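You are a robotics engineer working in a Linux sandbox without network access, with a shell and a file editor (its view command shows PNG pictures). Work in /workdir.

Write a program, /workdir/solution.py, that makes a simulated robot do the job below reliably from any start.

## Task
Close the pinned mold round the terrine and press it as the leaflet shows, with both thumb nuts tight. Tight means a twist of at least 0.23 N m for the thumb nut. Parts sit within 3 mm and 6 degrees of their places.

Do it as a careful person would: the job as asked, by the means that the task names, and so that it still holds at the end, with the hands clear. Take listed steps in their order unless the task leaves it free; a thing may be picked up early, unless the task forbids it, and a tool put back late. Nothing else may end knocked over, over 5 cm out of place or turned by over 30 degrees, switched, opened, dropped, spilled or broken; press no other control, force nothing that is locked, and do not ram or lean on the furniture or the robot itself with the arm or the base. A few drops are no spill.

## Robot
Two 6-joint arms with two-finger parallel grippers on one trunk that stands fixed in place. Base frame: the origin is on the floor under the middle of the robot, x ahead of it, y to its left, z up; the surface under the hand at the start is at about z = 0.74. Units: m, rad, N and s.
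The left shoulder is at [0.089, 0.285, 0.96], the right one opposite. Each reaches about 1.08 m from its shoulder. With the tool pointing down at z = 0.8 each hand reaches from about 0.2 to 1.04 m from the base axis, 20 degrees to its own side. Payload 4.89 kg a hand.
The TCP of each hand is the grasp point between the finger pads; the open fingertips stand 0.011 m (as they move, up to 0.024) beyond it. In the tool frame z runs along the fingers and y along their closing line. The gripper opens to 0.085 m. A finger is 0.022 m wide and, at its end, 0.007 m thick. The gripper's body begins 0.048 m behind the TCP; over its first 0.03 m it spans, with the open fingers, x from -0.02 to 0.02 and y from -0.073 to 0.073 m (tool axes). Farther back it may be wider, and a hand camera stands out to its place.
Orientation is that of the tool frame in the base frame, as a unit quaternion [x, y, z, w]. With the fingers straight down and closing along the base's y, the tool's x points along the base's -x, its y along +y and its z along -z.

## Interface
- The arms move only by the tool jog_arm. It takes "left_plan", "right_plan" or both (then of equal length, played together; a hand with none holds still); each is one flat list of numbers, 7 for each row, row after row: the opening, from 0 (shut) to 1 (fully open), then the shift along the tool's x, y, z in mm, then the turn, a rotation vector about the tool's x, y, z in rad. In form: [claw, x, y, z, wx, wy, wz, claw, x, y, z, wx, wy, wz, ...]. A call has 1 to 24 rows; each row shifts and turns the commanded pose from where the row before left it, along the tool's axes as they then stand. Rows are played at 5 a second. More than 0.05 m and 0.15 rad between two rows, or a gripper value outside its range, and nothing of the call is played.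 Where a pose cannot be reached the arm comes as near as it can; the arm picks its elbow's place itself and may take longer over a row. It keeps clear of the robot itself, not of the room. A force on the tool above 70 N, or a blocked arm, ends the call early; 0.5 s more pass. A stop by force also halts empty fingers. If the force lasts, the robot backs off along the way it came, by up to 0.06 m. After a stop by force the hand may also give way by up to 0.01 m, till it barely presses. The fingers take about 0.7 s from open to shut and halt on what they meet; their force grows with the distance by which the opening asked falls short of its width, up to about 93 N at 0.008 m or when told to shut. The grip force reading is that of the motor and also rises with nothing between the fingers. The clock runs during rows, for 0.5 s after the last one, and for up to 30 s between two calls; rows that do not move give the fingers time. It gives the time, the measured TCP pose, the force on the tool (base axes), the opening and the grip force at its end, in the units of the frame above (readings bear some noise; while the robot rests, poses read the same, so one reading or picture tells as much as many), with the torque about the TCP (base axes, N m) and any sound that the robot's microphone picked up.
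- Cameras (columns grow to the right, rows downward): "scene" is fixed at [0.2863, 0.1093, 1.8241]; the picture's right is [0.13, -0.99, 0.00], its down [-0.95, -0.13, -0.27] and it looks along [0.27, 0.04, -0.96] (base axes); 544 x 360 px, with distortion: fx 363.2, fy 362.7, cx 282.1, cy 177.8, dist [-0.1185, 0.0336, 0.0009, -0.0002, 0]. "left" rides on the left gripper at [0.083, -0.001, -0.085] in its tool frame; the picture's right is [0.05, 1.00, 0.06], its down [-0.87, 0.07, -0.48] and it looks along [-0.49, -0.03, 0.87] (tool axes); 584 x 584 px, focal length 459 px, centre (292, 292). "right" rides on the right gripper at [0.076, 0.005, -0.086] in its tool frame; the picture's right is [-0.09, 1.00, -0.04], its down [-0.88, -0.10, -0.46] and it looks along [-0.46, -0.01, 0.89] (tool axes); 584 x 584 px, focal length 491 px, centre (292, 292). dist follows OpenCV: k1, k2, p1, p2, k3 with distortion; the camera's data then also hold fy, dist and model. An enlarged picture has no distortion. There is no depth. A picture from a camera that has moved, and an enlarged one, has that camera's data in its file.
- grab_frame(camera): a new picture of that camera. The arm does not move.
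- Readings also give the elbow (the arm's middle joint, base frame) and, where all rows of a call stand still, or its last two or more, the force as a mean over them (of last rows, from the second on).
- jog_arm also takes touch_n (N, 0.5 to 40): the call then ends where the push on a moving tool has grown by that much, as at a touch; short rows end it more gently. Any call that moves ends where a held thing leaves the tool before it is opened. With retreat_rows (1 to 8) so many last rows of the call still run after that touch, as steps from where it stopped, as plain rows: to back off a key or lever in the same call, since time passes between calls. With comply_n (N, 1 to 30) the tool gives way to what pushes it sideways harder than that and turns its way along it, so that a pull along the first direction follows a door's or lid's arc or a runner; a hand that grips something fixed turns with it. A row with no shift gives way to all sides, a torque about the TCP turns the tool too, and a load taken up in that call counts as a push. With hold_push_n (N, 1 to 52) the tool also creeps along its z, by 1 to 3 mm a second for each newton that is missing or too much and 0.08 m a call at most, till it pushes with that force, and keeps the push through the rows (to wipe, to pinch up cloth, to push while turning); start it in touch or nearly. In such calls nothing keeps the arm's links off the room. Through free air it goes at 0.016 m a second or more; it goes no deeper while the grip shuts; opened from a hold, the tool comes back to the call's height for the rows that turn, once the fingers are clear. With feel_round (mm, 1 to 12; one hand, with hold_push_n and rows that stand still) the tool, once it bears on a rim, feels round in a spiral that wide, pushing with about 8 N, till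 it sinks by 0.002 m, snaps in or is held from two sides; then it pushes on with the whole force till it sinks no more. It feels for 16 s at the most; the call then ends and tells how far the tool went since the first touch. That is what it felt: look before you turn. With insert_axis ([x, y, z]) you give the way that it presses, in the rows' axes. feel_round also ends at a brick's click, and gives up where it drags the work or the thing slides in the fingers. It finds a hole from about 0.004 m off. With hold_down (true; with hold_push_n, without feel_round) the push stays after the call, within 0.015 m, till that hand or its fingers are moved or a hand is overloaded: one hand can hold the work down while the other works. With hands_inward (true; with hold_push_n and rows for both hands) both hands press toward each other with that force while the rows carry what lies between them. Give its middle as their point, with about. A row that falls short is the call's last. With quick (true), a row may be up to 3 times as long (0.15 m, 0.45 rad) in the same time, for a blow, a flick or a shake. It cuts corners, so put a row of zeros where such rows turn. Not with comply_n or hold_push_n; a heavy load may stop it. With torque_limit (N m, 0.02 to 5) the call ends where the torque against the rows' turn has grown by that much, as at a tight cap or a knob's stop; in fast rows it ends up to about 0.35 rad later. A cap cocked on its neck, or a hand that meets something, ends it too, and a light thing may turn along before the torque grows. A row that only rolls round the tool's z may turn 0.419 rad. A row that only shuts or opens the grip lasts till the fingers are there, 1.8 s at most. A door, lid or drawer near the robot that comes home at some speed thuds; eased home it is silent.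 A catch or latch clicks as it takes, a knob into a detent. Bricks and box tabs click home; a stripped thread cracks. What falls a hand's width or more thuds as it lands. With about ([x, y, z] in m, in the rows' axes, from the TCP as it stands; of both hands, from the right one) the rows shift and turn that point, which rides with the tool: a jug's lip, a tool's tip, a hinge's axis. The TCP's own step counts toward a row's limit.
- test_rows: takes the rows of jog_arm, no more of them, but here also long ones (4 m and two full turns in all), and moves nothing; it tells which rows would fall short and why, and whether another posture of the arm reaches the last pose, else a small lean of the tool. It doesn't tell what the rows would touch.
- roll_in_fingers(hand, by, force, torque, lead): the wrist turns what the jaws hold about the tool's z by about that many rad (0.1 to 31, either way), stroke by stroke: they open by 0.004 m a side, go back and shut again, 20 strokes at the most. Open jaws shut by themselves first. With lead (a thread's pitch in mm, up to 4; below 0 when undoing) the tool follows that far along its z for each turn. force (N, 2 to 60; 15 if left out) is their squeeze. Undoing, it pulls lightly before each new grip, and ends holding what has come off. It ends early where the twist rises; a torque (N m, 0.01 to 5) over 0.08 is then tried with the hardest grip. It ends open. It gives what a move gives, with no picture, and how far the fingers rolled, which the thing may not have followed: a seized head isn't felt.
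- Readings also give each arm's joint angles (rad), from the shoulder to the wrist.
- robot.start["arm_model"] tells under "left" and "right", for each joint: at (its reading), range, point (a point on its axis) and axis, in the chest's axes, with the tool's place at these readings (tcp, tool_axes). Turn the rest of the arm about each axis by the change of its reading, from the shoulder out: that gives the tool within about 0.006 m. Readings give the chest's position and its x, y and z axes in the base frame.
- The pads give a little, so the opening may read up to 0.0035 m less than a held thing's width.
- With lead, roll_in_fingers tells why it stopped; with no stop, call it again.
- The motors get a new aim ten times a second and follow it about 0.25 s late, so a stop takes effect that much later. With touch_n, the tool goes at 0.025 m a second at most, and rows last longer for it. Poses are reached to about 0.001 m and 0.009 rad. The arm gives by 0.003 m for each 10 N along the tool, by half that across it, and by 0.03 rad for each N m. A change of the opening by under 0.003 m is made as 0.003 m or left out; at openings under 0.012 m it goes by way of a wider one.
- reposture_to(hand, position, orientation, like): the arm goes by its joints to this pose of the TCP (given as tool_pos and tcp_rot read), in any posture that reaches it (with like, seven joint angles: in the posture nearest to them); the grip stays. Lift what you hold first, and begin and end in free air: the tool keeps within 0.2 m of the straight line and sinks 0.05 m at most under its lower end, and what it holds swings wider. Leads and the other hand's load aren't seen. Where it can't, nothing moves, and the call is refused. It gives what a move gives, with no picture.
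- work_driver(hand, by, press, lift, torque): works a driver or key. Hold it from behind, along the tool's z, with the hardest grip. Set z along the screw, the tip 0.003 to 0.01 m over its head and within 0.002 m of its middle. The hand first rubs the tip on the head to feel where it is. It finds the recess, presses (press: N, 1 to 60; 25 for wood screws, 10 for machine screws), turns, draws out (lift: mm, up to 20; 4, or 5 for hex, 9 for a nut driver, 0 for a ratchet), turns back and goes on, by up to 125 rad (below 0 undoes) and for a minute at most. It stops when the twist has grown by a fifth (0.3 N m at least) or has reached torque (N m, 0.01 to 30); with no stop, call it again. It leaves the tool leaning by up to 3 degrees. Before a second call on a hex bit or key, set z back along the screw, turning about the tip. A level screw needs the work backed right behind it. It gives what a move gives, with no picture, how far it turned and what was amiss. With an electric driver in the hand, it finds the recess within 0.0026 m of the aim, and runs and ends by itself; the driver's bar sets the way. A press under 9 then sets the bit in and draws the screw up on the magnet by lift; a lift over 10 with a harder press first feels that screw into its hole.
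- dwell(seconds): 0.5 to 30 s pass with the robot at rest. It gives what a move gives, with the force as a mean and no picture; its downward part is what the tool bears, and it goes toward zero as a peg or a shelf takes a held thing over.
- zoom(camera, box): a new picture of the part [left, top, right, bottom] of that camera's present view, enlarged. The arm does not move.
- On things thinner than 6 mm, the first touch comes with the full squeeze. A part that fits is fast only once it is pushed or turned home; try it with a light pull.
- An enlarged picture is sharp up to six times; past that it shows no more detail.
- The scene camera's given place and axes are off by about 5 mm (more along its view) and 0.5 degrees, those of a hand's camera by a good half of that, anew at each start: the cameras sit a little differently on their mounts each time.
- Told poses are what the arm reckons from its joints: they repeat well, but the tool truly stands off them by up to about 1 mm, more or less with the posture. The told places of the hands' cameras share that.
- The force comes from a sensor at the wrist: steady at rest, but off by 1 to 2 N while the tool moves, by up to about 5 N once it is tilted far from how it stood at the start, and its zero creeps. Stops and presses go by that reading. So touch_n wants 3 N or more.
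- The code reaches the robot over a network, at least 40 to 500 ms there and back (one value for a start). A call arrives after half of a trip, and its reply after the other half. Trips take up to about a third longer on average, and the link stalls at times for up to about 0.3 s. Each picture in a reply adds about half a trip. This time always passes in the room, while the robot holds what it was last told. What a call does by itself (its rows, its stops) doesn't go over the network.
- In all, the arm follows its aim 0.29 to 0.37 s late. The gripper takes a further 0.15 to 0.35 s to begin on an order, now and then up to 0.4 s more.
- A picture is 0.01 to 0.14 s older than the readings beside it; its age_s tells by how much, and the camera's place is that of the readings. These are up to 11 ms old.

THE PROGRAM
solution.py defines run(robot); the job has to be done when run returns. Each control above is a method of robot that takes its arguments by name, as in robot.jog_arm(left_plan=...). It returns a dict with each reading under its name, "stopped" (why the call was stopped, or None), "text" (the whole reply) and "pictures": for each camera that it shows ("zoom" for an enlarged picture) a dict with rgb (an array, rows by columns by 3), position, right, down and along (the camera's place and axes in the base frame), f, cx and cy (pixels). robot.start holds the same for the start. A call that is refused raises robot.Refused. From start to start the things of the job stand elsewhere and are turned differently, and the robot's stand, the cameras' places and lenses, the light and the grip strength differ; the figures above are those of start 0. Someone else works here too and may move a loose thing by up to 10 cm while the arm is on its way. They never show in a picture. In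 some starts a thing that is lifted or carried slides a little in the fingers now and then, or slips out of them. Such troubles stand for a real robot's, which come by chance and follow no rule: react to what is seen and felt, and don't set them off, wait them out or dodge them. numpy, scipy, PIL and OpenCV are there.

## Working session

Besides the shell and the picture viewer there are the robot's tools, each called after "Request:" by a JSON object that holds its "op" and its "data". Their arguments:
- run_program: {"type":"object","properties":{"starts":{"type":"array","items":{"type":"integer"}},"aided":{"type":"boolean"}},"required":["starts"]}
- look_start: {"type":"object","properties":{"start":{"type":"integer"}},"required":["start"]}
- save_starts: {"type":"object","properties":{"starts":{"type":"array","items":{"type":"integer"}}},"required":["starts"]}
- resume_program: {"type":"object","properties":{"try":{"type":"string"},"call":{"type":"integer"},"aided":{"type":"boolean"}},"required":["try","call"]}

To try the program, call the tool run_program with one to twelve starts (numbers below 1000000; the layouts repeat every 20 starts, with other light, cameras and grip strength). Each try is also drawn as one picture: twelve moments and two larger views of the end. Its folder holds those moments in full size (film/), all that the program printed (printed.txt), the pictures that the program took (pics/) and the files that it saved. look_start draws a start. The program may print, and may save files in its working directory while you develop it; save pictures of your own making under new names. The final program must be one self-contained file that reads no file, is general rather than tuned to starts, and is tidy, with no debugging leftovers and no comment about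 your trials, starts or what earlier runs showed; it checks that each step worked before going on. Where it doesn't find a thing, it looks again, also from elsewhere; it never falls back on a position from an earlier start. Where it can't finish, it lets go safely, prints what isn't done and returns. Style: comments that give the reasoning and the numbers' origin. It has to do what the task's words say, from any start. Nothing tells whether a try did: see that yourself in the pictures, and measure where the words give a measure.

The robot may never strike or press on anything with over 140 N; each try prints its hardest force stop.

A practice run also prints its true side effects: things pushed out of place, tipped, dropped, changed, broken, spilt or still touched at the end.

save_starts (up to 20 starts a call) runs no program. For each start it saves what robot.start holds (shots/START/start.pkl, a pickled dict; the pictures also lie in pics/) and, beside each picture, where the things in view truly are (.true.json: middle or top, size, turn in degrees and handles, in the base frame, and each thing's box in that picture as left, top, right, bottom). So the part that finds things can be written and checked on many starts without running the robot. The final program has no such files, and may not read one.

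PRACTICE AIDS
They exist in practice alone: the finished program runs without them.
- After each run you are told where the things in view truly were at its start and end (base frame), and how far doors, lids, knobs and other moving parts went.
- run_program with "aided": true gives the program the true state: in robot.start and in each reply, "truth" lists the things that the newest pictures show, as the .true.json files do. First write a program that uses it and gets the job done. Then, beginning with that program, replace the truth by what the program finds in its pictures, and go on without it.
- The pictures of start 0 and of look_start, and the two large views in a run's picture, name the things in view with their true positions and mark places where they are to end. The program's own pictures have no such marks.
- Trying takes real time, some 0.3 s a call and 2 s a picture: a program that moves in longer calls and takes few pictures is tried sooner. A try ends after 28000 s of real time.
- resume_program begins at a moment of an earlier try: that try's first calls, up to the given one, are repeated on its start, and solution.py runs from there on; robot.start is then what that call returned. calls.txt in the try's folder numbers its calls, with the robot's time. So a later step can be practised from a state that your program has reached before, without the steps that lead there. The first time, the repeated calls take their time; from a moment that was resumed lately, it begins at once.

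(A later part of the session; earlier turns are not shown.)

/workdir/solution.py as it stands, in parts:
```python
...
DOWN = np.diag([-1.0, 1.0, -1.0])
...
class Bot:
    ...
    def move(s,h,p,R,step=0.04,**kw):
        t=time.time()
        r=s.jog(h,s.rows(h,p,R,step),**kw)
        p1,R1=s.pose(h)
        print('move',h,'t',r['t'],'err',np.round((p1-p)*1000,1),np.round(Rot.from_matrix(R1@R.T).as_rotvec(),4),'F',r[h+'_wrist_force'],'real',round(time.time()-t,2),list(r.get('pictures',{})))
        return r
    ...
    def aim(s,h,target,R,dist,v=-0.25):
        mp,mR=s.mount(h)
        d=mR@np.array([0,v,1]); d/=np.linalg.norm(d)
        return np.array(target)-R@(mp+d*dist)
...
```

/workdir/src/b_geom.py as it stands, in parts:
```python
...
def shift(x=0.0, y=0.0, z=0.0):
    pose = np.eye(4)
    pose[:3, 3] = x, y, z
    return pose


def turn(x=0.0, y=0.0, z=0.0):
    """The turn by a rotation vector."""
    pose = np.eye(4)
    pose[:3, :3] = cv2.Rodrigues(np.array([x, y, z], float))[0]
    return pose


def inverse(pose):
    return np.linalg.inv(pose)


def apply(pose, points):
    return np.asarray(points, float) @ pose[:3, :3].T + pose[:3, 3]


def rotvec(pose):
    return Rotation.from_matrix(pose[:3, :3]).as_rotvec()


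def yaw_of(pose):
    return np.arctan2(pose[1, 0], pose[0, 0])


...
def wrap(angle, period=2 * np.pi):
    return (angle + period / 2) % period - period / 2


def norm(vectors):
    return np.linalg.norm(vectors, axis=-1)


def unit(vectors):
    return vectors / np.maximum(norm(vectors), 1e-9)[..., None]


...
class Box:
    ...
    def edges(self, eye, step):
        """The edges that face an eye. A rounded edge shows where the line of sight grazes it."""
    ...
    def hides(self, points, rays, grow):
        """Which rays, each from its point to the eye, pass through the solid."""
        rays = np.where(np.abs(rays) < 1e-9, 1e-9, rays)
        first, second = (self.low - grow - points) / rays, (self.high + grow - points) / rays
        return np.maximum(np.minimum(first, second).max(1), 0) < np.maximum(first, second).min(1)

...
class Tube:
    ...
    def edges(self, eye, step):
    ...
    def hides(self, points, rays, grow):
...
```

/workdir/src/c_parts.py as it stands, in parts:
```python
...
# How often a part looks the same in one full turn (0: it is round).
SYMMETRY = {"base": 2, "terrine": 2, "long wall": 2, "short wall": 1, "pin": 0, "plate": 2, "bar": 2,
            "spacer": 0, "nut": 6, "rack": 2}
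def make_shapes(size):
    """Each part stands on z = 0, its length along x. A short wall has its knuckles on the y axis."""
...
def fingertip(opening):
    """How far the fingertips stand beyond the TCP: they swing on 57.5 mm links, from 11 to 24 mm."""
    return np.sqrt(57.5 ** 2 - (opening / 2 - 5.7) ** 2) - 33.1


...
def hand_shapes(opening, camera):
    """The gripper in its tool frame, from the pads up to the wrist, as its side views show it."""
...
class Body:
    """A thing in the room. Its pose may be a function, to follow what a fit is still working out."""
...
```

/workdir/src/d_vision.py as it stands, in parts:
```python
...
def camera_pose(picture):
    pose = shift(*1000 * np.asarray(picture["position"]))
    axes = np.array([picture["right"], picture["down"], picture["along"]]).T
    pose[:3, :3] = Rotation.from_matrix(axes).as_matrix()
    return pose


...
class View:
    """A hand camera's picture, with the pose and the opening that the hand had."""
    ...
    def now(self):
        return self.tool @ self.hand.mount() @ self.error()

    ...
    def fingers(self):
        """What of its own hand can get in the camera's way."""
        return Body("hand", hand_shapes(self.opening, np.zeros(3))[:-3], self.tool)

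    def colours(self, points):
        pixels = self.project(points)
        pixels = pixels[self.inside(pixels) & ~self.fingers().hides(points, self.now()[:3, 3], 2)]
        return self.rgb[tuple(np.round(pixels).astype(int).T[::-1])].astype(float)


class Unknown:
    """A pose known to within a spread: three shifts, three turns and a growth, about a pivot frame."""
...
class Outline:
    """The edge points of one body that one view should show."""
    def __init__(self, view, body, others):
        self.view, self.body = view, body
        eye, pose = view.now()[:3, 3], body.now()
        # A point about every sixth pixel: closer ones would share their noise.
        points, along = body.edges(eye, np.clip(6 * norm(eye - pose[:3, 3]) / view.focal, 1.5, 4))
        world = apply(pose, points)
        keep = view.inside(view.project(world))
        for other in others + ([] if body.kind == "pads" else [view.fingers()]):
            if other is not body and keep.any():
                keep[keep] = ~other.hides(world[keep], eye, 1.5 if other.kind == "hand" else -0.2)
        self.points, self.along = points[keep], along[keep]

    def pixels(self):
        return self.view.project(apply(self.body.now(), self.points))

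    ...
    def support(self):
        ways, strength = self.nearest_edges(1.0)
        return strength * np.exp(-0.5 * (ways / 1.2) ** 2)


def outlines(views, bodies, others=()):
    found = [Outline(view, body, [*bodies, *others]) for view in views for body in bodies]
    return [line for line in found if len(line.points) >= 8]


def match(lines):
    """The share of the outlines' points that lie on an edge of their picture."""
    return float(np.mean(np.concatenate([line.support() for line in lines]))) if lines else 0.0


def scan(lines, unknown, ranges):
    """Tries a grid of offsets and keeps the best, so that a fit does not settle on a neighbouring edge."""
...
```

```bash
cd /workdir
cat > src/e_hand.py <<'EOF'


# ---------------------------------------------------------------------------
# Moving
# ---------------------------------------------------------------------------

FULL_OPENING = 85.0


class Setback(Exception):
    """Something did not go as planned; the step may be tried again."""


class Hand:
    """One arm with its gripper and its camera."""

    def __init__(self, robot, name):
        self.robot, self.name, self.side = robot, name, 1 if name == "left" else -1
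        start = robot.start
        self.shoulder = 1000 * (np.array(start["chest position"]) + start["arm_model"][name]["point"][0])
        self.asked = FULL_OPENING
        self.read(start)
        self.told_mount = inverse(self.pose) @ camera_pose(start["pictures"][name])
        # The task gives a hand camera's error as about 3 mm, more along its view, and 0.3 degrees.
        self.mount = Unknown(self.told_mount, [3, 3, 7, 0.006, 0.006, 0.006])

    def read(self, reply):
        self.pose = shift(*1000 * np.array(reply[f"{self.name}_tool_pos"]))
        self.pose[:3, :3] = Rotation.from_quat(reply[f"{self.name}_tcp_rot"]).as_matrix()
        self.opening = 1000 * reply[f"{self.name}_opening"]
        self.force = np.array(reply[f"{self.name}_wrist_force"])
        self.stopped = reply["stopped"]
        return reply

    def body(self, pose=None, opening=None):
        shapes = hand_shapes(self.opening if opening is None else opening, self.told_mount[:3, 3])
        return Body("hand", shapes, self.pose if pose is None else pose)

    # The lengths in the next two methods are those of robot.start["arm_model"]: the wrist lies
    # 242 mm behind the TCP, 134 mm beside the arm's plane and 100 mm beyond the forearm's end.
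    def azimuth(self, pose):
        wrist = apply(pose, [0, 0, -242]) - self.shoulder
        return np.arctan2(wrist[1], wrist[0]) + self.side * np.arcsin(min(134 / norm(wrist[:2]), 1))

    def reaches(self, pose):
        """A quick check that keeps a little short of the stretched arm (817 mm) and the wrist's stop (3.05 rad)."""
        azimuth = self.azimuth(pose)
        forward = unit(np.cross(pose[:3, 2], [-np.sin(azimuth), np.cos(azimuth), 0]))
        forearm_end = apply(turn(z=-azimuth), apply(pose, [0, 0, -242]) - 100 * forward - self.shoulder)
        stretch = np.hypot(forearm_end[0], forearm_end[2])
        return forearm_end[0] > 150 and stretch < 803 and abs(self.heading(pose) - azimuth) < 2.9

    def heading(self, pose):
        """The tool's turn about the vertical, counted from the arm's plane so that the wrist never winds up."""
        _, _, z, w = Rotation.from_matrix((pose @ DOWN)[:3, :3]).as_quat()
        azimuth = self.azimuth(pose)
        return azimuth + wrap(2 * np.arctan2(z, w) - azimuth)

    def rows(self, poses, step, swing):
        """Rows that lead straight from pose to pose, at most step mm and swing rad each."""

        def numbers(pose):
            heading = self.heading(pose)
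            return np.array([*pose[:3, 3], *rotvec(pose @ DOWN @ turn(z=-heading))[:2], heading])

        rows, last = [], self.pose
        for goal in poses:
            start, end = numbers(last), numbers(goal)
            count = int(max(norm(end[:3] - start[:3]) / step, norm(end[3:] - start[3:]) / swing)) + 1
            while True:
                way = [shift(*at[:3]) @ turn(*at[3:5]) @ turn(z=at[5]) @ DOWN
                       for at in np.linspace(start, end, count + 1)]
                moves = [inverse(before) @ after for before, after in zip(way, way[1:])]
                if max(norm(rotvec(move)) for move in moves) <= swing:
                    break
                count += 1
            rows += [[self.asked / FULL_OPENING, *move[:3, 3], *rotvec(move)] for move in moves]
            last = goal
        return rows

    def rest(self, count):
        return [[self.asked / FULL_OPENING, 0, 0, 0, 0, 0, 0]] * count

    def plan(self, rows):
        return {f"{self.name}_plan": [float(number) for row in rows for number in row]}

    def play(self, rows, **options):
        """Plays the rows, 24 to a call, and tells whether they all ran."""
        for first in range(0, len(rows), 24):
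            if self.read(self.robot.jog_arm(**self.plan(rows[first:first + 24]), **options))["stopped"]:
                return False
        return True

    def can_go(self, *poses):
        try:
            return "every row is in reach" in self.robot.test_rows(**self.plan(self.rows(poses, 600, 1.2)))["text"]
        except self.robot.Refused:
            return False

    def go(self, *poses, step=48.0):
        """Moves through free air. The still row at the end lets the arm catch up with its aim."""
        if not self.play(self.rows(poses, step, 0.148) + self.rest(1)):
            raise Setback(f"the {self.name} hand was stopped: {self.stopped}")
        if norm(self.pose[:3, 3] - poses[-1][:3, 3]) > 15:
            raise Setback(f"the {self.name} arm fell short")

    def feel(self, *poses, step, force):
        """Moves until the push has grown by a force, and tells whether it did."""
        return not self.play(self.rows(poses, step, 0.04), touch_n=force)

    def open_to(self, opening):
        self.asked = float(np.clip(opening, 0, FULL_OPENING))
        self.play(self.rest(2))

    def look(self, point=None, radius=None):
        """A picture without distortion: all that the camera sees, or what lies within a radius of a point."""
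        picture = self.robot.start["pictures"][self.name]
        size = np.array(np.shape(picture["rgb"])[1::-1])
        box = [0, 0, *size]
        if point is not None:
            seen = apply(inverse(self.pose @ self.mount()), point)
            half = min(radius * picture["f"] / seen[2], size.min() / 2)
            middle = np.clip(seen[:2] / seen[2] * picture["f"] + size / 2, half, size - half)
            box = [*(middle - half), *(middle + half)]
        return View(self.robot.zoom(camera=self.name, box=[int(side) for side in box])["pictures"]["zoom"], self)

    def aimed(self, point, heading, slant, distance):
        """The pose whose camera looks at a point from the side that heading names, slant rad off the vertical."""
        mount = self.mount()
        turned = turn(z=heading + np.pi) @ DOWN @ turn(y=-np.arcsin(mount[0, 2]) - slant)
        return shift(*(point - apply(turned @ mount, [0, 0, distance]))) @ turned
EOF
cat > src/g_job.py <<'EOF'


# ---------------------------------------------------------------------------
# The job
# ---------------------------------------------------------------------------

HALF_TURN = turn(z=np.pi)
ENDS = (np.eye(4), HALF_TURN)

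# The leaflet's steps: each part with its seats in the base's frame.
STEPS = [
    ("terrine", [shift(z=PAD_TOP)]),
    ("long wall", [end @ shift(0, HOLE_Y, PLATE_TOP) for end in ENDS]),
    ("short wall", [end @ shift(HOLE_X, 0, PLATE_TOP) for end in ENDS]),
    ("pin", [end @ shift(HOLE_X, side * HOLE_Y, PLATE_TOP + WALL_HEIGHT - PIN_SHAFT) for side in SIDES for end in ENDS]),
    ("plate", [shift(z=PAD_TOP + TERRINE_HEIGHT)]),
    ("bar", [shift(z=SHOULDER)]),
    ("spacer", [end @ shift(POST_X, 0, SHOULDER + BAR_HEIGHT) for end in ENDS]),
    ("nut", [end @ shift(POST_X, 0, SHOULDER + BAR_HEIGHT + SPACER_HEIGHT) for end in ENDS]),
]

# How far above its seat a part first meets what guides it.
ENTRY = {"terrine": 0, "long wall": PAD_TOP - PLATE_TOP, "short wall": WALL_HEIGHT, "pin": PIN_SHAFT,
         "plate": PLATE_TOP + WALL_HEIGHT - PAD_TOP - TERRINE_HEIGHT, "bar": STUD_TOP - SHOULDER,
         "spacer": STUD_TOP - SHOULDER - BAR_HEIGHT, "nut": STUD_TOP - SHOULDER - BAR_HEIGHT - SPACER_HEIGHT}

# Where a part can be held: the point between the pads, how far the fingers may reach below it, the
# part's width there, the room that the open fingers leave, and the headings of the pads' faces.
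ALONG, ACROSS, ANY_WAY = (0, np.pi), (-np.pi / 2, np.pi / 2), np.radians(np.arange(0, 360, 30))
HOLDS = {
    "terrine": [((0, 0, 25), 19, 58, 24, ALONG)],
    "long wall": [((x, 0, 58.5), 3.3, 3.6, 12, ALONG) for x in (0, -25, 25)],
    "short wall": [((6, 33 * side, 54), 8, 16, 10, ALONG) for side in SIDES],
    "pin": [((0, 0, 78), 9, 14, 10, ANY_WAY)],
    "plate": [((0, 0, 28), 10, 16, 14, ALONG)],
    "bar": [((x, 0, 7), 5, 24, 14, ALONG) for x in (0, -25, 25)],
    "spacer": [((0, 0, 7), 5, 22, 12, ANY_WAY)],
    "nut": [((0, 0, 10), 7, 31, 12, ANY_WAY)],
}
LEANS = np.radians([0, -10, 10, -20, 20, -32, 32])


class Grip:
    """One way to hold a part: the tool's pose in the part's frame, and the openings that go with it."""

    def __init__(self, size, hold, heading, lean):
        point, below, width, room, _ = hold
        self.width, self.lean = size * width, lean
        self.opening = min(self.width + room, FULL_OPENING)
        # A leaning finger, 22 mm wide, reaches deepest with a corner.
        beyond = (size * below - 11 * abs(np.sin(lean))) / np.cos(lean)
        self.pinch = shift(z=fingertip(self.width) - beyond)
        self.tool = shift(*size * np.array(point)) @ turn(z=heading) @ DOWN @ turn(y=lean) @ inverse(self.pinch)
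        self.cost = 3 * abs(lean) + abs(point[0]) / 50


class Job:
    def __init__(self, robot):
        self.robot = robot
        self.hands = [Hand(robot, "left"), Hand(robot, "right")]
        self.size, self.shapes = 1.0, make_shapes(1.0)
        self.table = 740.0
        self.base = None
        self.loose, self.placed = [], []

    def other(self, hand):
        return self.hands[hand is self.hands[0]]

    def resize(self, size):
        self.size, self.shapes = size, make_shapes(size)
        for body in [self.base, *self.loose]:
            body.shapes = self.shapes[body.kind]

    def raised(self, pose, hanging=30.0):
        """The pose straight above, where what hangs below the TCP passes over the studs with 20 mm to spare."""
        return shift(z=max(self.table + STUD_TOP * self.size + 20 + hanging - pose[2, 3], 0)) @ pose

    # -- Calibration ---------------------------------------------------------

    def lookout(self, hand):
        """Where a free hand watches the mold from: on its own side, as square to the mold as it can."""
        middle, square = apply(self.base.pose, [0, 0, 60]), yaw_of(self.base.pose) + np.pi / 2
        headings = sorted(hand.side * np.radians(np.arange(55, 130, 10)), key=lambda way: abs(wrap(way - square, np.pi)))
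        poses = [hand.aimed(middle, heading, 1.0, 500) for heading in headings]
        return max(poses, key=hand.reaches)

    def watch(self, hand):
        pose = self.lookout(hand)
        if norm(pose[:3, 3] - hand.pose[:3, 3]) > 30:
            hand.asked = FULL_OPENING
            hand.go(self.raised(hand.pose), pose)

    def calibrate(self):
        """Fits the base, its size and both cameras' mounts to views from all round and to the finger pads."""
        middle, views = apply(self.base.pose, [0, 0, 50]), []
        for hand in self.hands:
            self.watch(self.other(hand))
            for heading, slant, distance in ((3.6, 0.4, 430), (0.5, 0.4, 430)):
                pose = hand.aimed(middle, hand.side * heading, slant, distance)
                if hand.can_go(pose):
                    hand.go(pose)
                    views.append(hand.look())
            views.append(self.other(hand).look(middle, 190))
            self.watch(hand)
        for view in views:
            view.error = Unknown(np.eye(4), [0.3, 0.3, 0.3, 0.0006, 0.0006, 0.0006])
        base = Unknown(self.base.pose, [10, 10, 10, 0.001, 0.001, 0.1, 0.03])
        unknowns = [base] + [hand.mount for hand in self.hands] + [view.error for view in views]
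        for reaches in ((8, 8, 6, 6, 4, 4), (3, 2, 1.5, 1)):
            lines = outlines(views, [self.base.at(base)])
            fit(lines, unknowns, reaches)
        pads = [Outline(view, view.pads(), []) for view in views if view.focal < 700]
        fit(lines + pads, unknowns, (6, 4, 3, 2, 1.5, 1, 1, 0.8))
        if match(lines) < 0.45:
            raise Setback("the base does not match its pictures")
        self.resize(self.size * (1 + base.offset[6]))
        base.offset[6] = 0
        self.base.pose = base()
        self.table = self.base.pose[2, 3]

    # -- Planning ------------------------------------------------------------

    def obstacles(self, but):
        """Points on the upper edges of all that the hand must not touch."""
        bodies = [body for body in [self.base, *self.loose, *self.placed] if body is not but]
        return np.vstack([apply(body.now(), body.edges(body.now()[:3, 3] + [0, 0, 5000], 3)[0]) for body in bodies])

    def crowding(self, hand, pose, opening, points):
        """A cost that grows as the open hand, coming straight down, passes closer to any of the points."""
        body = hand.body(pose, opening)
        points = points[(norm(points[:, :2] - pose[:2, 3]) < 220) & (points[:, 2] > pose[2, 3] - 45)]
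        cost = 0
        for gap, price in ((10, 0.3), (5, 0.7), (2.5, 2), (1, 6), (0, 100)):
            points = points[body.hides(points - [0, 0, 0.9 * gap], points - [0, 0, 1000], gap)]
            if not len(points):
                break
            cost = price
        return cost

    def choose(self, part, seats):
        """The cheapest hand, grip and seat (turned as suits the hand) by which a part can be put in."""
        points, options = self.obstacles(part), []
        turns = SYMMETRY[part.kind] or 12
        goals = [seat @ turn(z=2 * np.pi * index / turns) for seat in seats for index in range(turns)]
        for hand, hold in itertools.product(self.hands, HOLDS[part.kind]):
            watcher = unit(self.lookout(self.other(hand))[:2, 3] - self.base.pose[:2, 3])
            for heading, lean in itertools.product(hold[-1], LEANS[:1] if part.kind == "nut" else LEANS):
                grip = Grip(self.size, hold, heading, lean)
                take = part.pose @ grip.tool
                if not (hand.reaches(take) and hand.reaches(shift(z=70) @ take)):
                    continue
                for goal in goals:
                    put = self.base.pose @ goal @ grip.tool
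                    cost = grip.cost - hand.side * take[1, 3] / 100 + 0.5 * put[:2, 0] @ watcher
                    options.append((cost + 0.1 * abs(wrap(yaw_of(put) - yaw_of(take))), hand, grip, goal, take, put))
        options.sort(key=lambda option: option[0])
        best, at_take = (50, None), {}
        for cost, hand, grip, goal, take, put in options:
            if cost > best[0]:
                break
            if grip not in at_take:
                at_take[grip] = self.crowding(hand, take, grip.opening, points)
            cost += at_take[grip]
            if cost < best[0] and hand.reaches(put) and hand.reaches(self.raised(put, 100)):
                cost += self.crowding(hand, put, grip.width + 7, points)
                if cost < best[0]:
                    best = cost, (hand, grip, goal)
        if best[1] is None:
            raise Setback(f"no hand gets at the {part.kind}")
        return best[1]

    # -- Taking --------------------------------------------------------------

    def refine(self, part, views, play):
        """Moves a loose part's pose onto its pictures, by up to play mm, and tells how well the last one matches."""
        tilt = {"terrine": 0.05, "plate": 0.05, "pin": 0.02}.get(part.kind, 0.003)
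        spin = 0.1 if SYMMETRY[part.kind] else 0
        pose = Unknown(part.pose, [play, play, 1.5, tilt, tilt, spin], shift(z=HOLDS[part.kind][0][0][2]))
        others = [body for body in [self.base, *self.loose, *self.placed] if body is not part]
        lines = outlines(views, [part.at(pose)], others)
        if not lines:
            return 0.0
        scan(lines, pose, {0: play, 1: play, 5: play / 100} if spin else {0: play, 1: play})
        lines = outlines(views, [part.at(pose)], others)
        fit(lines, [pose])
        part.pose = pose()
        return match([line for line in lines if line.view is views[-1]])

    def take(self, hand, part, grip):
        self.watch(self.other(hand))
        hand.asked = FULL_OPENING
        hover = self.within_reach(hand, self.raised(part.pose @ grip.tool))
        hand.go(self.raised(hand.pose), hover)
        views = [hand.look()]
        if self.refine(part, views, 8) < 0.3:
            raise Setback(f"the {part.kind} is not where it was")
        top = max(shape.high[2] for shape in part.shapes)
        hand.asked = grip.opening
        height = top + 15 + fingertip(0) - grip.tool[2, 3]
        hand.go(shift(z=height + 15) @ part.pose @ grip.tool, shift(z=height) @ part.pose @ grip.tool, step=30)
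        views.append(hand.look())
        if self.refine(part, views, 2) < 0.3:
            raise Setback(f"the {part.kind} is not where it was")
        pose = part.pose @ grip.tool
        if hand.feel(shift(z=height - 10) @ pose, pose, step=5, force=6):
            raise Setback(f"the fingers met something on their way to the {part.kind}")
        hand.open_to(grip.width - 3.5 if part.kind == "terrine" else 0)
        if abs(hand.opening - grip.width + 1) > 3.5:
            raise Setback(f"the fingers did not close on the {part.kind}")
        self.in_hand = inverse(hand.pose) @ part.pose
        self.loose.remove(part)

    def within_reach(self, hand, pose):
        """The pose, drawn toward the shoulder as far as the arm needs."""
        inward = unit(hand.shoulder[:2] - pose[:2, 3])
        poses = [shift(*way * inward) @ pose for way in range(0, 150, 5)]
        return max(poses, key=hand.reaches)

    # -- Placing -------------------------------------------------------------

    def measure(self, hand, part, grip, play):
        """Finds the base and the held part in the same two pictures, so that the cameras' errors cancel."""
        corners = apply(hand.pose @ self.in_hand, np.vstack([shape.corners() for shape in part.shapes]))
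        middle = (corners.min(0) + corners.max(0)) / 2
        middle[2] = (corners[:, 2].max() + self.table) / 2
        views = [hand.look(), self.other(hand).look(middle, max(norm(corners - middle).max() + 25, 100))]
        views[1].error = Unknown(np.eye(4), [1, 1, 1, 0.001, 0.001, 0.002])
        base = Unknown(self.base.pose, [2, 2, 1, 0.001, 0.001, 0.01])
        held = Unknown(self.in_hand, [3, 0.5, 3, 0.02, 0.08, 0.02], inverse(self.in_hand) @ grip.pinch)
        bodies = [self.base.at(base), part.at(lambda: views[0].tool @ held())]
        others = [*self.placed, hand.body(views[0].tool)]
        fit(outlines(views, bodies[:1], others + bodies[1:]), [base, views[1].error], (6, 4, 3, 2, 1.5))
        scan(outlines(views, bodies[1:], others + bodies[:1]), held, {0: play, 2: play, 4: play / 60})
        lines = outlines(views, bodies, others)
        fit(lines, [base, held, views[1].error])
        self.base.pose, self.in_hand, hand.pose = base(), held(), views[0].tool
        return match([line for line in lines if line.body is bodies[1]])

    def miss(self, hand, part, goal):
        """How far the held part's lower corners lie beside their places, and how high its foot is."""
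        corners = np.vstack([shape.corners() for shape in part.shapes])
        off = inverse(self.base.pose @ goal) @ hand.pose @ self.in_hand
        if not SYMMETRY[part.kind]:
            off = off @ turn(z=-yaw_of(off))
        return norm((apply(off, corners) - corners)[:, :2]).max(), off[2, 3]

    def place(self, hand, part, grip, goal):
        def above(height):
            return self.base.pose @ shift(z=height) @ goal @ inverse(self.in_hand)

        hanging, entry = grip.tool[2, 3], self.size * ENTRY[part.kind]
        hand.go(shift(z=40) @ hand.pose, step=12)
        hand.go(shift(z=30) @ hand.pose, self.within_reach(hand, self.raised(hand.pose, hanging)), self.raised(above(0), hanging))
        self.measure(hand, part, grip, 4)
        for _ in range(3):
            hand.go(above(entry + 12), above(entry + 5), step=25)
            self.measure(hand, part, grip, 1.5)
            if self.miss(hand, part, goal)[0] < 1.0:
                break
        if part.kind == "terrine":
            hand.feel(above(0.3), step=1, force=3.5)
        elif part.kind == "nut":
            hand.feel(above(entry + 2), above(entry - 5), step=1, force=4)
        else:
            if not hand.feel(above(entry + 2), above(3), step=3, force=8):
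                hand.feel(above(-3), step=1, force=6)
        self.measure(hand, part, grip, 1.5)
        if part.kind == "nut":
            for _ in range(6):
                reply = hand.read(self.robot.roll_in_fingers(hand=hand.name, by=31, force=20, torque=0.35, lead=1.25))
                print(reply["text"])
                if "twist" in str(reply["stopped"]) or "tight" in reply["text"]:
                    break
        else:
            hand.open_to(grip.width + 7)
        self.placed.append(part.at(lambda: self.base.pose @ goal))
        hand.go(shift(z=25) @ hand.pose, self.raised(hand.pose), step=25)

    def assemble(self):
        self.survey()
        self.calibrate()
        for kind, seats in STEPS:
            for seat in seats:
                seat = seat.copy()
                seat[:3, 3] *= self.size
                part = next(body for body in self.loose if body.kind == kind)
                hand, grip, goal = self.choose(part, [seat])
                self.take(hand, part, grip)
                self.place(hand, part, grip, goal)


def run(robot):
    Job(robot).assemble()
EOF
python3 - <<'EOF'
import re
p='/workdir/src/d_vision.py'; s=open(p).read()
s=s.replace('''    def colours(self, points):''','''    def pads(self):
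        """The fingers' dark rubber faces: known things close to the lens, which fix the camera's place."""
        half, tip = self.opening / 2, fingertip(self.opening)
        faces = [Box((-10.5, side * half, tip - 37.5), (10.5, side * (half + 1.2), tip), creases=False) for side in SIDES]
        return Body("pads", faces, lambda: self.now() @ inverse(self.hand.mount()))

    def colours(self, points):''')
s=s.replace('''        for other in others + ([] if body.kind == "pads" else [view.fingers()]):
            if other is not body and keep.any():''','''        others = [other for other in others if other is not body and other.pose is not view.tool]
        for other in others + ([] if body.kind == "pads" else [view.fingers()]):
            if keep.any():''')
open(p,'w').write(s)
EOF
cat > exp/dev.py <<'EOF'


# ======================= DEV OVERLAY (never in the final file) =======================
import pickle, time, traceback
np.set_printoptions(precision=2, suppress=True, linewidth=200)
KINDS = {'terrine press base': 'base', 'pork terrine': 'terrine', 'long mold wall': 'long wall', 'short mold wall': 'short wall',
         'mold pin': 'pin', 'pressing plate': 'plate', 'press bar': 'bar', 'press spacer': 'spacer', 'thumb nut': 'nut'}
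DEV = dict(n=0, t=0, truth=None, log=open('log.txt', 'w'), lines=[], pics=[])
def log(*a):
    print(f"[{DEV['t']:6.1f} #{DEV['n']}]", *a, file=DEV['log'], flush=True)
def p6(T):
    return f"{T[:3, 3].round(2)} {(rotvec(T) * 1000).round(0)}"
class Spy:
    def __init__(s, robot): s._r = robot; s.start = robot.start; s.Refused = robot.Refused
    def __getattr__(s, name):
        def call(**kw):
            try: r = getattr(s._r, name)(**kw)
            except s.Refused as e:
                log('REFUSED', name, e); raise
            DEV['n'] += 1; DEV['t'] = r.get('t', DEV['t'])
            if r.get('truth'): DEV['truth'] = r['truth']
            if r.get('stopped'): log('  STOP', name, r['stopped'])
            extra = [l for l in r['text'].split('\n') if not l.startswith(('t:', 'left_', 'right_', 'chest', 'left joints', 'right joints')) and l != 'every row is in reach' and l != r.get('stopped')]
            if extra and name != 'zoom': log('  TEXT', name, ' | '.join(extra)[:400])
            return r
        return call
def wrapm(cls, name, after=None, before=None):
    f = getattr(cls, name)
    def g(self, *a, **k):
        b = before(self, *a, **k) if before else None
        t0 = time.process_time()
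        r = f(self, *a, **k)
        DEV['cpu'] = time.process_time() - t0
        if after: after(self, r, b, *a, **k)
        return r
    setattr(cls, name, g)
def drawv(view, lines):
    im = np.clip(view.rgb[..., ::-1] * min(1.6, 120 / np.median(view.rgb)), 0, 255).astype(np.uint8).copy()
    for l in lines:
        if l.view is view:
            for p, w in zip(l.pixels(), l.support()):
                cv2.circle(im, tuple(int(q) for q in np.round(p * 8)), 6, (0, 255, 0) if w > 0.4 else (0, 0, 255), -1, cv2.LINE_AA, 3)
    return im
_fit = fit
def fit(lines, *a, **k):
    DEV['lines'] = lines
    return _fit(lines, *a, **k)
def snap(tag):
    views = list(dict.fromkeys(l.view for l in DEV['lines']))
    if views:
        cv2.imwrite(f"o{DEV['n']:03d}_{tag.replace(' ', '')}.jpg", np.hstack([cv2.resize(drawv(v, DEV['lines']), (584, 584)) for v in views[:6]]))
def matches():
    return ' '.join(f"{l.body.kind[:2]}{len(l.points)}:{match([l]):.2f}" for l in DEV['lines'])
def _moved(self, r, b, *poses, **k):
    e = poses[-1].copy(); d = self.pose @ inverse(e); d[:3, 3] = self.pose[:3, 3] - e[:3, 3]
    log('   ', 'feel' if 'force' in k else 'go', self.name[0], self.pose[:3, 3].round(0), 'err', p6(d), 'F', self.force, 'w', round(self.opening, 1), r or '')
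wrapm(Hand, 'go', _moved); wrapm(Hand, 'feel', _moved)
wrapm(Hand, 'open_to', lambda s, r, b, w: log('    open_to', round(w, 1), '->', round(s.opening, 1), 'F', s.force))
def _cal(s, r, b, *a):
    log('CAL size', round(s.size, 4), 'base', p6(s.base.pose), [h.mount.offset[:3] for h in s.hands], matches()); snap('cal')
wrapm(Job, 'calibrate', _cal)
wrapm(Job, 'choose', lambda s, r, b, part, *a: log('CHOOSE', part.kind, part.pose[:3, 3].round(0), r[0].name, 'lean', round(np.degrees(r[1].lean)), 'at', r[1].tool[:3, 3], 'goal', r[2][:3, 3], 'cpu', round(DEV['cpu'], 1)))
def _ref(s, r, b, part, *a, **k):
    log('  refine', part.kind, p6(inverse(b) @ part.pose), 'z', round(part.pose[2, 3] - s.table, 1), matches(), 'cpu', round(DEV['cpu'], 1)); snap('r' + part.kind)
wrapm(Job, 'refine', _ref, lambda s, part, *a, **k: part.pose.copy())
def _mea(s, r, b, hand, part, grip, *a):
    log('  measure', part.kind, 'dbase', p6(inverse(b[0]) @ s.base.pose), 'dheld', p6(inverse(grip.pinch) @ s.in_hand @ inverse(b[1]) @ grip.pinch),
        'OFF', p6(inverse(s.base.pose @ DEV['goal']) @ hand.pose @ s.in_hand), matches()); snap('m' + part.kind)
wrapm(Job, 'measure', _mea, lambda s, *a: (s.base.pose.copy(), s.in_hand.copy()))
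wrapm(Job, 'place', None, lambda s, hand, part, grip, goal: DEV.update(goal=goal))
def truth_survey(self):
    T = self.robot.start['truth']
    for h in self.hands: h.go(shift(300, 780 * h.side, 1060) @ DOWN)
    T2 = self.robot.grab_frame(camera='scene')['truth']
    T = T2 + [t for t in T if all(norm(np.array(t['centre']) - u['centre']) > 0.004 for u in T2)]
    b = [t for t in T if 'base' in t['name']][0]
    for t in T:
        k = KINDS.get(t['name'])
        if not k: continue
        pose = shift(1000 * t['centre'][0], 1000 * t['centre'][1], 1000 * t['foot_top_z'][0]) @ turn(z=np.radians(t['yaw'] + 30 * (k == 'nut'))) @ shift(x=2 * (k == 'short wall'))
        body = Body(k, None, pose)
        if k == 'base': self.base = body
        else: self.loose.append(body)
    self.table = self.base.pose[2, 3]
    pins = np.array([p.pose[:2, 3] for p in self.loose if p.kind == 'pin']); d = pins[0] - pins[1]
    self.loose.append(Body('rack', None, shift(*pins.mean(0), self.table) @ turn(z=np.arctan2(d[1], d[0]))))
    self.resize(b['size'][0] / .29)
if not hasattr(Job, 'survey'): Job.survey = truth_survey
_run = run
def run(robot):
    try: _run(Spy(robot))
    except Exception:
        log(traceback.format_exc()); print(traceback.format_exc()[-400:])
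    print('time', DEV['t'], 'calls', DEV['n'])
EOF
cat > tools/build.sh <<'EOF'
#!/bin/bash
# build.sh [overlay files...]
cd /workdir && cat src/*.py "$@" > solution.py && python3 -m py_compile solution.py && wc -l solution.py
EOF
chmod +x tools/build.sh && tools/build.sh exp/dev.py
```

```text
955 solution.py
```

Request:
{"op": "run_program", "data": {"starts": [0,9], "aided": true}}

```text
start 0: the program ran to its end; ended at 388 s after 287 calls; force stops 1, the hardest at 70 N; side effects: terrine bench curing salt is still touched; picture: runs/010_start0/film.png
truly, at the start (base frame, m): terrine press base middle [0.47, 0.104, 0.814], turned -139.0 degrees; pork terrine middle [0.623, -0.177, 0.77], turned 174.0 degrees; long mold wall middle [0.57, 0.409, 0.772], turned -79.0 degrees; long mold wall middle [0.609, 0.431, 0.772], turned -79.0 degrees; short mold wall middle [0.766, 0.391, 0.772], turned -98.0 degrees; short mold wall middle [0.501, 0.404, 0.772], turned -146.0 degrees; mold pin middle [0.825, 0.207, 0.791], turned -88.0 degrees; mold pin middle [0.827, 0.165, 0.791], turned -88.0 degrees; mold pin middle [0.829, 0.123, 0.791], turned -88.0 degrees; mold pin middle [0.831, 0.081, 0.791], turned -88.0 degrees; pressing plate middle [0.819, -0.198, 0.76], turned -78.0 degrees; press bar middle [0.717, 0.192, 0.746], turned -87.0 degrees; press spacer middle [0.709, -0.067, 0.746], turned 130.0 degrees; press spacer middle [0.949, -0.171, 0.746], turned -94.0 degrees; thumb nut middle [0.788, -0.013, 0.749], turned -125.0 degrees; thumb nut middle [0.8, 0.435, 0.749], turned -102.0 degrees
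truly, at the end (base frame, m): terrine press base middle [0.47, 0.104, 0.814], turned -139.0 degrees; pork terrine middle [0.47, 0.104, 0.782], turned -139.0 degrees; long mold wall middle [0.493, 0.077, 0.783], turned -139.0 degrees; long mold wall middle [0.417, 0.17, 0.75], turned -139.0 degrees; short mold wall middle [0.375, 0.039, 0.791], turned -109.0 degrees; short mold wall middle [0.545, 0.17, 0.783], turned 41.0 degrees; mold pin middle [0.418, 0.01, 0.785], turned -78.0 degrees; mold pin middle [0.523, 0.199, 0.789], turned -78.0 degrees; mold pin middle [0.382, 0.057, 0.783], turned -68.0 degrees; mold pin middle [0.57, 0.144, 0.789], turned -77.0 degrees; pressing plate middle [0.471, 0.105, 0.827], turned -139.0 degrees; press bar middle [0.471, 0.105, 0.853], turned -139.0 degrees; press spacer middle [0.37, 0.017, 0.866], turned 130.0 degrees; press spacer middle [0.949, -0.171, 0.746], turned -94.0 degrees; thumb nut middle [0.788, -0.013, 0.749], turned -125.0 degrees; thumb nut middle [0.8, 0.435, 0.749], turned -102.0 degrees
^^^^^^^^^^^^^^^^^^^
  File "solution.py", line 893, in g
    r = f(self, *a, **k)
  File "solution.py", line 540, in go
    raise Setback(f"the {self.name} hand was stopped: {self.stopped}")
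<run_path>.Setback: the right hand was stopped: stopped in row 7 (right hand): the force on the tool passed its limit at 70 N (the readings are from after the stop); the commanded pose is now the measured one

time 387.8 calls 287

start 9: the program ran to its end; ended at 379 s after 217 calls; force stops 0; side effects: the hand isn't clear of press plate; picture: runs/010_start9/film.png
truly, at the start (base frame, m): terrine press base middle [0.439, -0.003, 0.801], turned -160.0 degrees; pork terrine middle [0.432, -0.289, 0.754], turned 91.0 degrees; long mold wall middle [0.535, 0.287, 0.761], turned -100.0 degrees; long mold wall middle [0.598, 0.289, 0.761], turned -85.0 degrees; short mold wall middle [0.737, 0.288, 0.761], turned 61.0 degrees; short mold wall middle [0.36, 0.314, 0.761], turned -68.0 degrees; mold pin middle [0.734, 0.063, 0.779], turned -101.0 degrees; mold pin middle [0.728, 0.023, 0.779], turned -101.0 degrees; mold pin middle [0.721, -0.016, 0.779], turned -101.0 degrees; mold pin middle [0.713, -0.056, 0.779], turned -101.0 degrees; pressing plate middle [0.704, -0.283, 0.749], turned -72.0 degrees; press bar middle [0.643, 0.012, 0.736], turned -87.0 degrees; press spacer middle [0.83, -0.294, 0.736], turned 80.0 degrees; press spacer middle [0.56, -0.199, 0.736], turned -48.0 degrees; thumb nut middle [0.823, 0.22, 0.739], turned -134.0 degrees; thumb nut middle [0.367, 0.169, 0.739], turned -41.0 degrees
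truly, at the end (base frame, m): terrine press base middle [0.439, -0.003, 0.801], turned -160.0 degrees; pork terrine middle [0.439, -0.002, 0.77], turned 20.0 degrees; long mold wall middle [0.45, -0.036, 0.771], turned -160.0 degrees; long mold wall middle [0.427, 0.029, 0.771], turned -160.0 degrees; short mold wall middle [0.35, -0.035, 0.771], turned -161.0 degrees; short mold wall middle [0.527, 0.028, 0.771], turned 19.0 degrees; pressing plate middle [0.705, -0.283, 0.749], turned -71.0 degrees; press bar middle [0.643, 0.012, 0.736], turned -87.0 degrees; press spacer middle [0.83, -0.294, 0.736], turned 80.0 degrees; press spacer middle [0.56, -0.199, 0.736], turned -48.0 degrees; thumb nut middle [0.823, 0.22, 0.739], turned -134.0 degrees; thumb nut middle [0.367, 0.169, 0.739], turned -41.0 degrees; small yellow board middle [0.548, -0.368, 0.734], turned -113.0 degrees; curing salt tin middle [0.949, -0.39, 0.776], turned -92.0 degrees; pin holder middle [0.724, 0.004, 0.747], turned -101.0 degrees; terrine leaflet middle [0.898, -0.022, 0.863], turned -87.0 degrees
ft(z=40) @ hand.pose, step=12)
    ~~~~~~~^^^^^^^^^^^^^^^^^^^^^^^^^^^^^^^^^^
  File "solution.py", line 893, in g
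    r = f(self, *a, **k)
  File "solution.py", line 540, in go
    raise Setback(f"the {self.name} hand was stopped: {self.stopped}")
<run_path>.Setback: the right hand was stopped: stopped in row 5 (right hand): the held thing left the tool; the commanded pose is now the measured one

time 378.8 calls 217
```

```bash
cd /workdir && head -c 9500 runs/010_start0/log.txt
```

```text
[   3.1 #1]     go l [ 300.  780. 1060.] err [-0.2  0.   0.3] [-4. -2.  2.] F [ 0.2 -0.5  0.4] w 85.2 
[   7.2 #2]     go r [ 299. -780. 1060.] err [-0.6  0.1 -0.2] [2. 0. 2.] F [ 0.5 -0.4 -0.2] w 85.2 
[   7.2 #3]   TEXT grab_frame taken
[  11.6 #4]     go r [ 652. -151. 1032.] err [ 2.58 -0.86 -0.85] [-4.  2. -3.] F [ 1.7 -0.4 -0.1] w 85.2 
[  15.5 #6]     go l [ 377.   74. 1089.] err [-1.82 -0.22 -3.29] [13. -0. -6.] F [-0.7  0.   0.3] w 85.2 
[  20.7 #9]     go l [ 560.  139. 1091.] err [ 0.16  0.56 -0.99] [-6.  5.  6.] F [0.6 0.3 1.3] w 85.2 
[  24.0 #12]     go l [ 405.  406. 1033.] err [ 0.53  0.21 -0.62] [-4. -4. -4.] F [ 0.5 -0.1  0.8] w 85.2 
[  28.7 #14]     go r [ 381.  145. 1093.] err [-0.63 -0.72 -0.24] [ 3. -3. -2.] F [ 1.2 -0.5  0.6] w 85.2 
[  33.9 #17]     go r [ 557.   59. 1093.] err [ 0.45  0.36 -0.14] [-2.  2. -4.] F [-0.2  0.  -0.3] w 85.2 
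[  36.4 #20]     go r [ 650. -151. 1033.] err [ 0.78 -0.76  0.35] [ 1. -3.  0.] F [ 2.   0.6 -0.3] w 85.2 
[  36.4 #20] CAL size 1.0477 base [469.46 104.6  739.8 ] [   -1.     1. -2422.] [array([-0.39,  0.59,  4.96]), array([-0.44, -0.08, -5.54])] ba862:0.80 ba863:0.82 ba878:0.75 ba845:0.78 ba838:0.80 ba935:0.75 pa164:0.45 pa164:0.43 pa164:0.60 pa164:0.61
[  36.4 #20] CHOOSE terrine [ 623. -177.  740.] right lean 0 at [-0.    0.   25.12] goal [ 0.    0.   16.76] cpu 0.0
[  42.1 #21]     go r [ 624. -176.  939.] err [0.6  0.6  0.03] [-4.  0.  3.] F [-0.5  0.   0.3] w 85.2 
[  42.1 #22]   refine terrine [ 2.27 -1.61  0.95] [ -7. -22.   8.] z 1.2 te116:0.69 cpu 0.1
[  44.1 #23]     go r [ 621. -175.  830.] err [-0.25  0.5   0.15] [2. 2. 5.] F [ 0.  -0.3  0.4] w 85.2 
[  44.1 #24]   refine terrine [-0.69 -0.39  0.35] [-7.  5.  2.] z 1.5 te116:0.64 te174:0.60 cpu 0.0
[  47.5 #25]     feel r [ 622. -176.  768.] err [ 0.45 -0.45  1.1 ] [-2. -0. -7.] F [ 0.7 -0.1  0.2] w 85.2 
[  49.2 #26]     open_to 57.3 -> 59.6 F [0.  0.3 1.9]
[  50.8 #27]     go r [ 622. -176.  807.] err [ 0.3 -0.3 -1.2] [ 2.  2. -0.] F [ 0.  -0.4 -6.6] w 59.6 
[  54.0 #28]     go r [469. 104. 935.] err [-1.13 -0.61  1.31] [3. 1. 1.] F [ 0.5  0.1 -6.3] w 59.6 
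[  54.0 #30]   measure terrine dbase [-0.24 -0.28 -0.24] [ 0. -0. -1.] dheld [ 1.06 -0.02 -3.69] [ 14. -67.  -4.] OFF [  0.82   0.35 155.82] [11. 68.  6.] te72:0.06 ba958:0.74 te112:0.74
[  56.7 #31]     go r [471. 105. 784.] err [ 0.74  0.09 -0.49] [ 3. -4. -2.] F [-0.2  0.4 -6.3] w 59.6 
[  56.7 #33]   measure terrine dbase [ 0.16  1.17 -0.47] [ 0. -0. -1.] dheld [-0.38 -0.23 -0.45] [ 1. 20.  1.] OFF [-0.84 -0.24  5.1 ] [  3. -16.  -3.] ba48:0.97 te70:0.45 ba659:0.70 te144:0.48
[  58.4 #34]     go r [470. 104. 784.] err [-0.26  0.33  0.7 ] [-4.  3.  6.] F [ 0.   0.4 -6.1] w 59.6 
[  58.4 #36]   measure terrine dbase [ 0.    0.01 -0.23] [ 0. -0. -0.] dheld [-0.17 -0.24  0.64] [3. 2. 4.] OFF [0.22 0.38 5.14] [ 4. -6.  2.] ba48:0.97 te70:0.48 ba660:0.70 te143:0.52
[  60.4 #37]   STOP jog_arm stopped in row 5 (right hand): the force on the tool changed by as much as was asked; the commanded pose now lies on the row's line, as far along as the tool got
[  60.4 #37]     feel r [470. 104. 781.] err [ 0.1  -0.26  2.18] [2. 6. 2.] F [-0.3  0.3 -5.3] w 59.6 True
[  60.4 #39]   measure terrine dbase [ 0.16 -0.32 -0.07] [ 0. -0.  1.] dheld [-1.77 -0.08  2.19] [ -0. -13.   1.] OFF [-1.94  0.59  0.62] [-5.  9. -1.] ba94:0.95 te70:0.47 ba660:0.70 te143:0.45
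[  62.2 #40]     open_to 67.8 -> 68.4 F [ 0.2 -0.6  0.5]
[  64.6 #41]     go r [470. 104. 939.] err [0.2  0.3  0.33] [ 3. -1. -0.] F [ 0.1  0.7 -0.1] w 68.4 
[  64.6 #41] CHOOSE long wall [570. 409. 740.] left lean 0 at [-0.    0.   82.11] goal [ 0.   35.62 10.48] cpu 0.0
[  68.3 #42]     go r [ 646. -146. 1028.] err [-0.38 -0.29 -0.57] [-0.  4. -5.] F [ 1.5  0.5 -0.6] w 85.2 
[  70.3 #43]     go l [570. 409. 938.] err [ 0.4   0.   -0.27] [ 5. -4.  1.] F [-0.2  0.4  0.5] w 85.2 
[  70.3 #44]   refine long wall [ 0.32 -1.54  0.29] [-0. -0. -4.] z 0.5 lo162:0.70 cpu 0.1
[  72.2 #45]     go l [568. 408. 845.] err [-0.39 -0.1   0.34] [ 1. 10. -3.] F [ 0.4 -0.6  0.7] w 16.0 
[  72.2 #46]   refine long wall [-0.02 -0.03  0.54] [-1.  0.  1.] z 1.0 lo162:0.71 lo82:0.82 cpu 0.0
[  74.0 #47]     feel l [568. 408. 823.] err [-0.31 -0.31  0.17] [ 1. -2. -4.] F [-0.4  0.5  0.7] w 16.0 
[  75.7 #48]     open_to 0 -> 4.0 F [0.6 0.7 0.5]
[  77.3 #49]     go l [568. 408. 863.] err [-0.8  0.4  0.3] [ 0. -0.  0.] F [-0.3  0.2 -0.5] w 4.0 
[  80.5 #50]     go l [493.  77. 990.] err [ 0.07 -0.78 -0.17] [-3. -3.  2.] F [-0.2  0.3 -1.4] w 4.0 
[  80.5 #52]   measure long wall dbase [ 0.29 -1.34  1.32] [-0.  0. -0.] dheld [ 0.33  0.2  -0.  ] [ 4. -5. -5.] OFF [ -0.48   1.81 157.69] [-1. -3.  7.] ba239:0.86 lo109:0.76 ba676:0.73 lo308:0.75
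[  83.3 #53]     go l [492.  78. 844.] err [0.46 0.22 0.59] [-0. -2.  1.] F [ 0.4 -0.5 -0.9] w 4.0 
[  83.3 #55]   measure long wall dbase [ 0.48  0.45 -0.53] [-0. -0.  0.] dheld [-0.34 -0.1   0.55] [-2. -1.  1.] OFF [-0.74 -0.72 11.59] [ 2.  1. -2.] ba130:0.76 lo109:0.81 ba606:0.72 lo365:0.70
[  84.9 #56]     go l [491.  77. 844.] err [-0.15 -0.33  0.18] [-3. -3. -1.] F [ 0.3 -0.4 -0.8] w 4.0 
[  84.9 #58]   measure long wall dbase [-0.03  0.23 -0.17] [-0. -0.  0.] dheld [-0.17 -0.36  0.42] [-0.  4.  5.] OFF [-0.07 -0.33 10.97] [ 2.  5. -7.] ba130:0.67 lo107:0.86 ba607:0.73 lo366:0.70
[  86.6 #59]     go l [492.  77. 844.] err [ 0.32  0.14 -0.05] [-2.  4.  2.] F [ 0.1 -0.3 -1. ] w 4.0 
[  86.6 #61]   measure long wall dbase [-0.03  0.05 -0.35] [-0.  0. -1.] dheld [ 0.01 -0.2   0.5 ] [-2.  1.  3.] OFF [-0.45 -0.65 10.72] [-1. -1. -0.] ba132:0.64 lo108:0.88 ba610:0.73 lo366:0.69
[  88.2 #62]     feel l [492.  76. 837.] err [-0.57 -0.74  0.8 ] [-1.  3. -1.] F [ 0.6  1.2 -0.4] w 4.0 
[  90.3 #63]   STOP jog_arm stopped in row 7 (left hand): the force on the tool changed by as much as was asked; the commanded pose now lies on the row's line, as far along as the tool got
[  90.3 #63]     feel l [492.  77. 833.] err [-0.06 -0.24  3.4 ] [ 1. -1. -1.] F [-0.1 -0.3 -0.3] w 4.0 True
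[  90.3 #65]   measure long wall dbase [-0.28  0.46  0.41] [-0. -0.  3.] dheld [ 0.47 -0.2  -0.6 ] [ -5. -12.   3.] OFF [ 0.51 -0.75  0.22] [ 4. -9. -9.] ba129:0.55 lo62:0.82 ba528:0.74 lo301:0.51
[  92.2 #66]     open_to 10.8 -> 10.8 F [0.1 0.4 0.4]
[  94.2 #67]     go l [493.  77. 938.] err [ 0.4   0.1  -0.07] [0. 0. 0.] F [-0.3 -0.6  0.5] w 10.8 
[  94.2 #67] CHOOSE long wall [609. 431. 740.] left lean 0 at [-0.    0.   82.11] goal [ -0.   -35.62  10.48] cpu 0.1
[  97.7 #68]     go l [608. 432. 938.] err [-1.    0.5  -0.37] [-1. -2.  3.] F [-0.1  0.1  0.5] w 85.2 
[  97.7 #69]   refine long wall [ 0.08 -1.6   0.68] [ 0. -0. -7.] z 0.9 lo158:0.75 cpu 0.1
[  99.6 #70]     go l [608. 430. 845.] err [ 0.17 -0.43  0.55] [-1.  1. -3.] F [-0.4 -0.2  0.8] w 16.0 
[  99.6 #71]   refine long wall [-0.06 -0.21  0.59] [-3.  0. -1.] z 1.5 lo241:0.78 lo84:0.83 cpu 0.0
[ 101.4 #72]     feel l [608. 431. 823.] err [ 0.26  0.43 -0.17] [-1. -1. -2.] F [-0.1 -0.6  0.2] w 16.0 
[ 103.0 #73]     open_to 0 -> 4.0 F [-0.3 -0.5  0.1]
[ 104.7 #74]     go l [608. 431. 863.] err [-0.3  0.   0.1] [-0. -0. -2.] F [-0.2  0.2 -1.5] w 4.0 
[ 107.9 #75]     go l [448. 129. 989.] err [ 1.   -1.4  -1.37] [-1.  3.  3.] F [-0.3  0.4 -2.2] w 4.0 
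[ 107.9 #77]   measure long wall dbase [ 0.73 -1.29  0.09] [-0.  0. -3.] dheld [-1.01  0.    1.15] [14. -1.  1.] OFF [  0.33   1.13 156.05] [-17.  -1.   6.] ba231:0.83 lo61:0.70 ba522:0.75 lo302:0.73
[ 110.6 #78]     go l [446. 132. 844.] err [ 0.57 -0.41 -0.16] [-0. -3. -2.] F [-0.1  0.6 -1. ] w 4.0 
[ 110.6 #80]   measure long wall dbase [-1.01  0.39  0.97] [0. 0. 0.] dheld [ 0.94 -0.15 -0.29] [-9.  2.  2.] OFF [-0.82  0.6  10.26] [10.  4. -4.] ba141:0.87 lo107:0.74 ba430:0.73 lo256:0.76
[ 112.2 #81]     go l [446. 132. 845.] err [0.04 0.17 0.26] [ 1.  1. -4.] F [ 0.6 -0.2 -0.8] w 4.0 
[ 112.2 #83]   measure long wall dbase [0.17 0.01 0.2 ] [ 0. -0. -0.] dheld [ 0.15  0.38 -0.05] [-6. -3. -5.] OFF [-0.44  0.24 11.51] [ 4. -2.  1.] ba121:0.83 lo110:0.74 ba431:0.74 lo258:0.79
[ 114.0 #84]     feel l [446. 131. 838.] err [-0.31 -0.36  0.59] [-6. -1.  3.] F [ 0.5  0.5 -1.4] w 4.0 
[ 115.9 #85]   STOP jog_arm stopped in row 7 (left hand): the force on the tool changed by as much as was asked; the commanded pose now lies on the row's line, as far along as the tool got
[ 115.9 #85]     feel l [446. 131. 833.] err [ 0.4  -0.07  2.39] [-0.  1.  1.] F [-0.6  0.9 -0.1] w 4.0 True
[ 115.9 #87]   measure long wall dbase [ 0.02 -0.18 -0.38] [ 0.  0. -0.] dheld [-0.04 -0.04  0.  ] [ 1. -0.  1.] OFF [-0.26 -0.22 -0.49] [-5. -1.  1.] ba118:0.85 lo62:0.68 ba434:0.74 lo217:0.79
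[ 117.8 #88]     open_to 10.8 -> 10.8 F [-0.3  0.6  0.6]
[ 119.8 #89]     go l [446. 131. 939.] err [-0.1  -0.1   0.53] [0. 0. 0.] F [0.2 0.9 0.3] w 10.8 
[ 119.8 #89] CHOOSE short wall [766. 389. 740.] left lean -10 at [  3.2  -34.57  74.07] goal [101.1    0.    10.48] cpu 0.1
[ 124.0 #90]     go l [731. 391. 939.] err [-0.34  0.04  0.43] [ 3. -2.  1.] F [-0.7  0.1  0.8] w 85.2 
[ 124.0 #91]   refine short wall [ 0.33 -1.41  1.28] [ 0.  2. -1.] z 1.5 sh222:0.65 cpu 0.1
[ 125.8 #92]     go l [730. 390. 845.] err [ 0.05 -0.05  0.07] [3. 2. 1.] F [0.1 0.7 0.8] w 27.2 
[ 125.8 #93]   refine short wall [-0.04  0.11  0.52] [ 0.  1. -2.] z 2.0 sh225:0.63 sh311:0.60 cpu 0.1
[ 128.0 #94]     feel l [730. 390. 816.] err [ 0.26 -0.3   0.36] [2. 3. 3.] F [-0.1  0.5  0.8] w 27.2 
[ 129.9 #95]     open_to 0 -> 16.8 F [-0.5 -0.2  0.5]
[ 131.5 #96]     go l [730. 390. 856.
```

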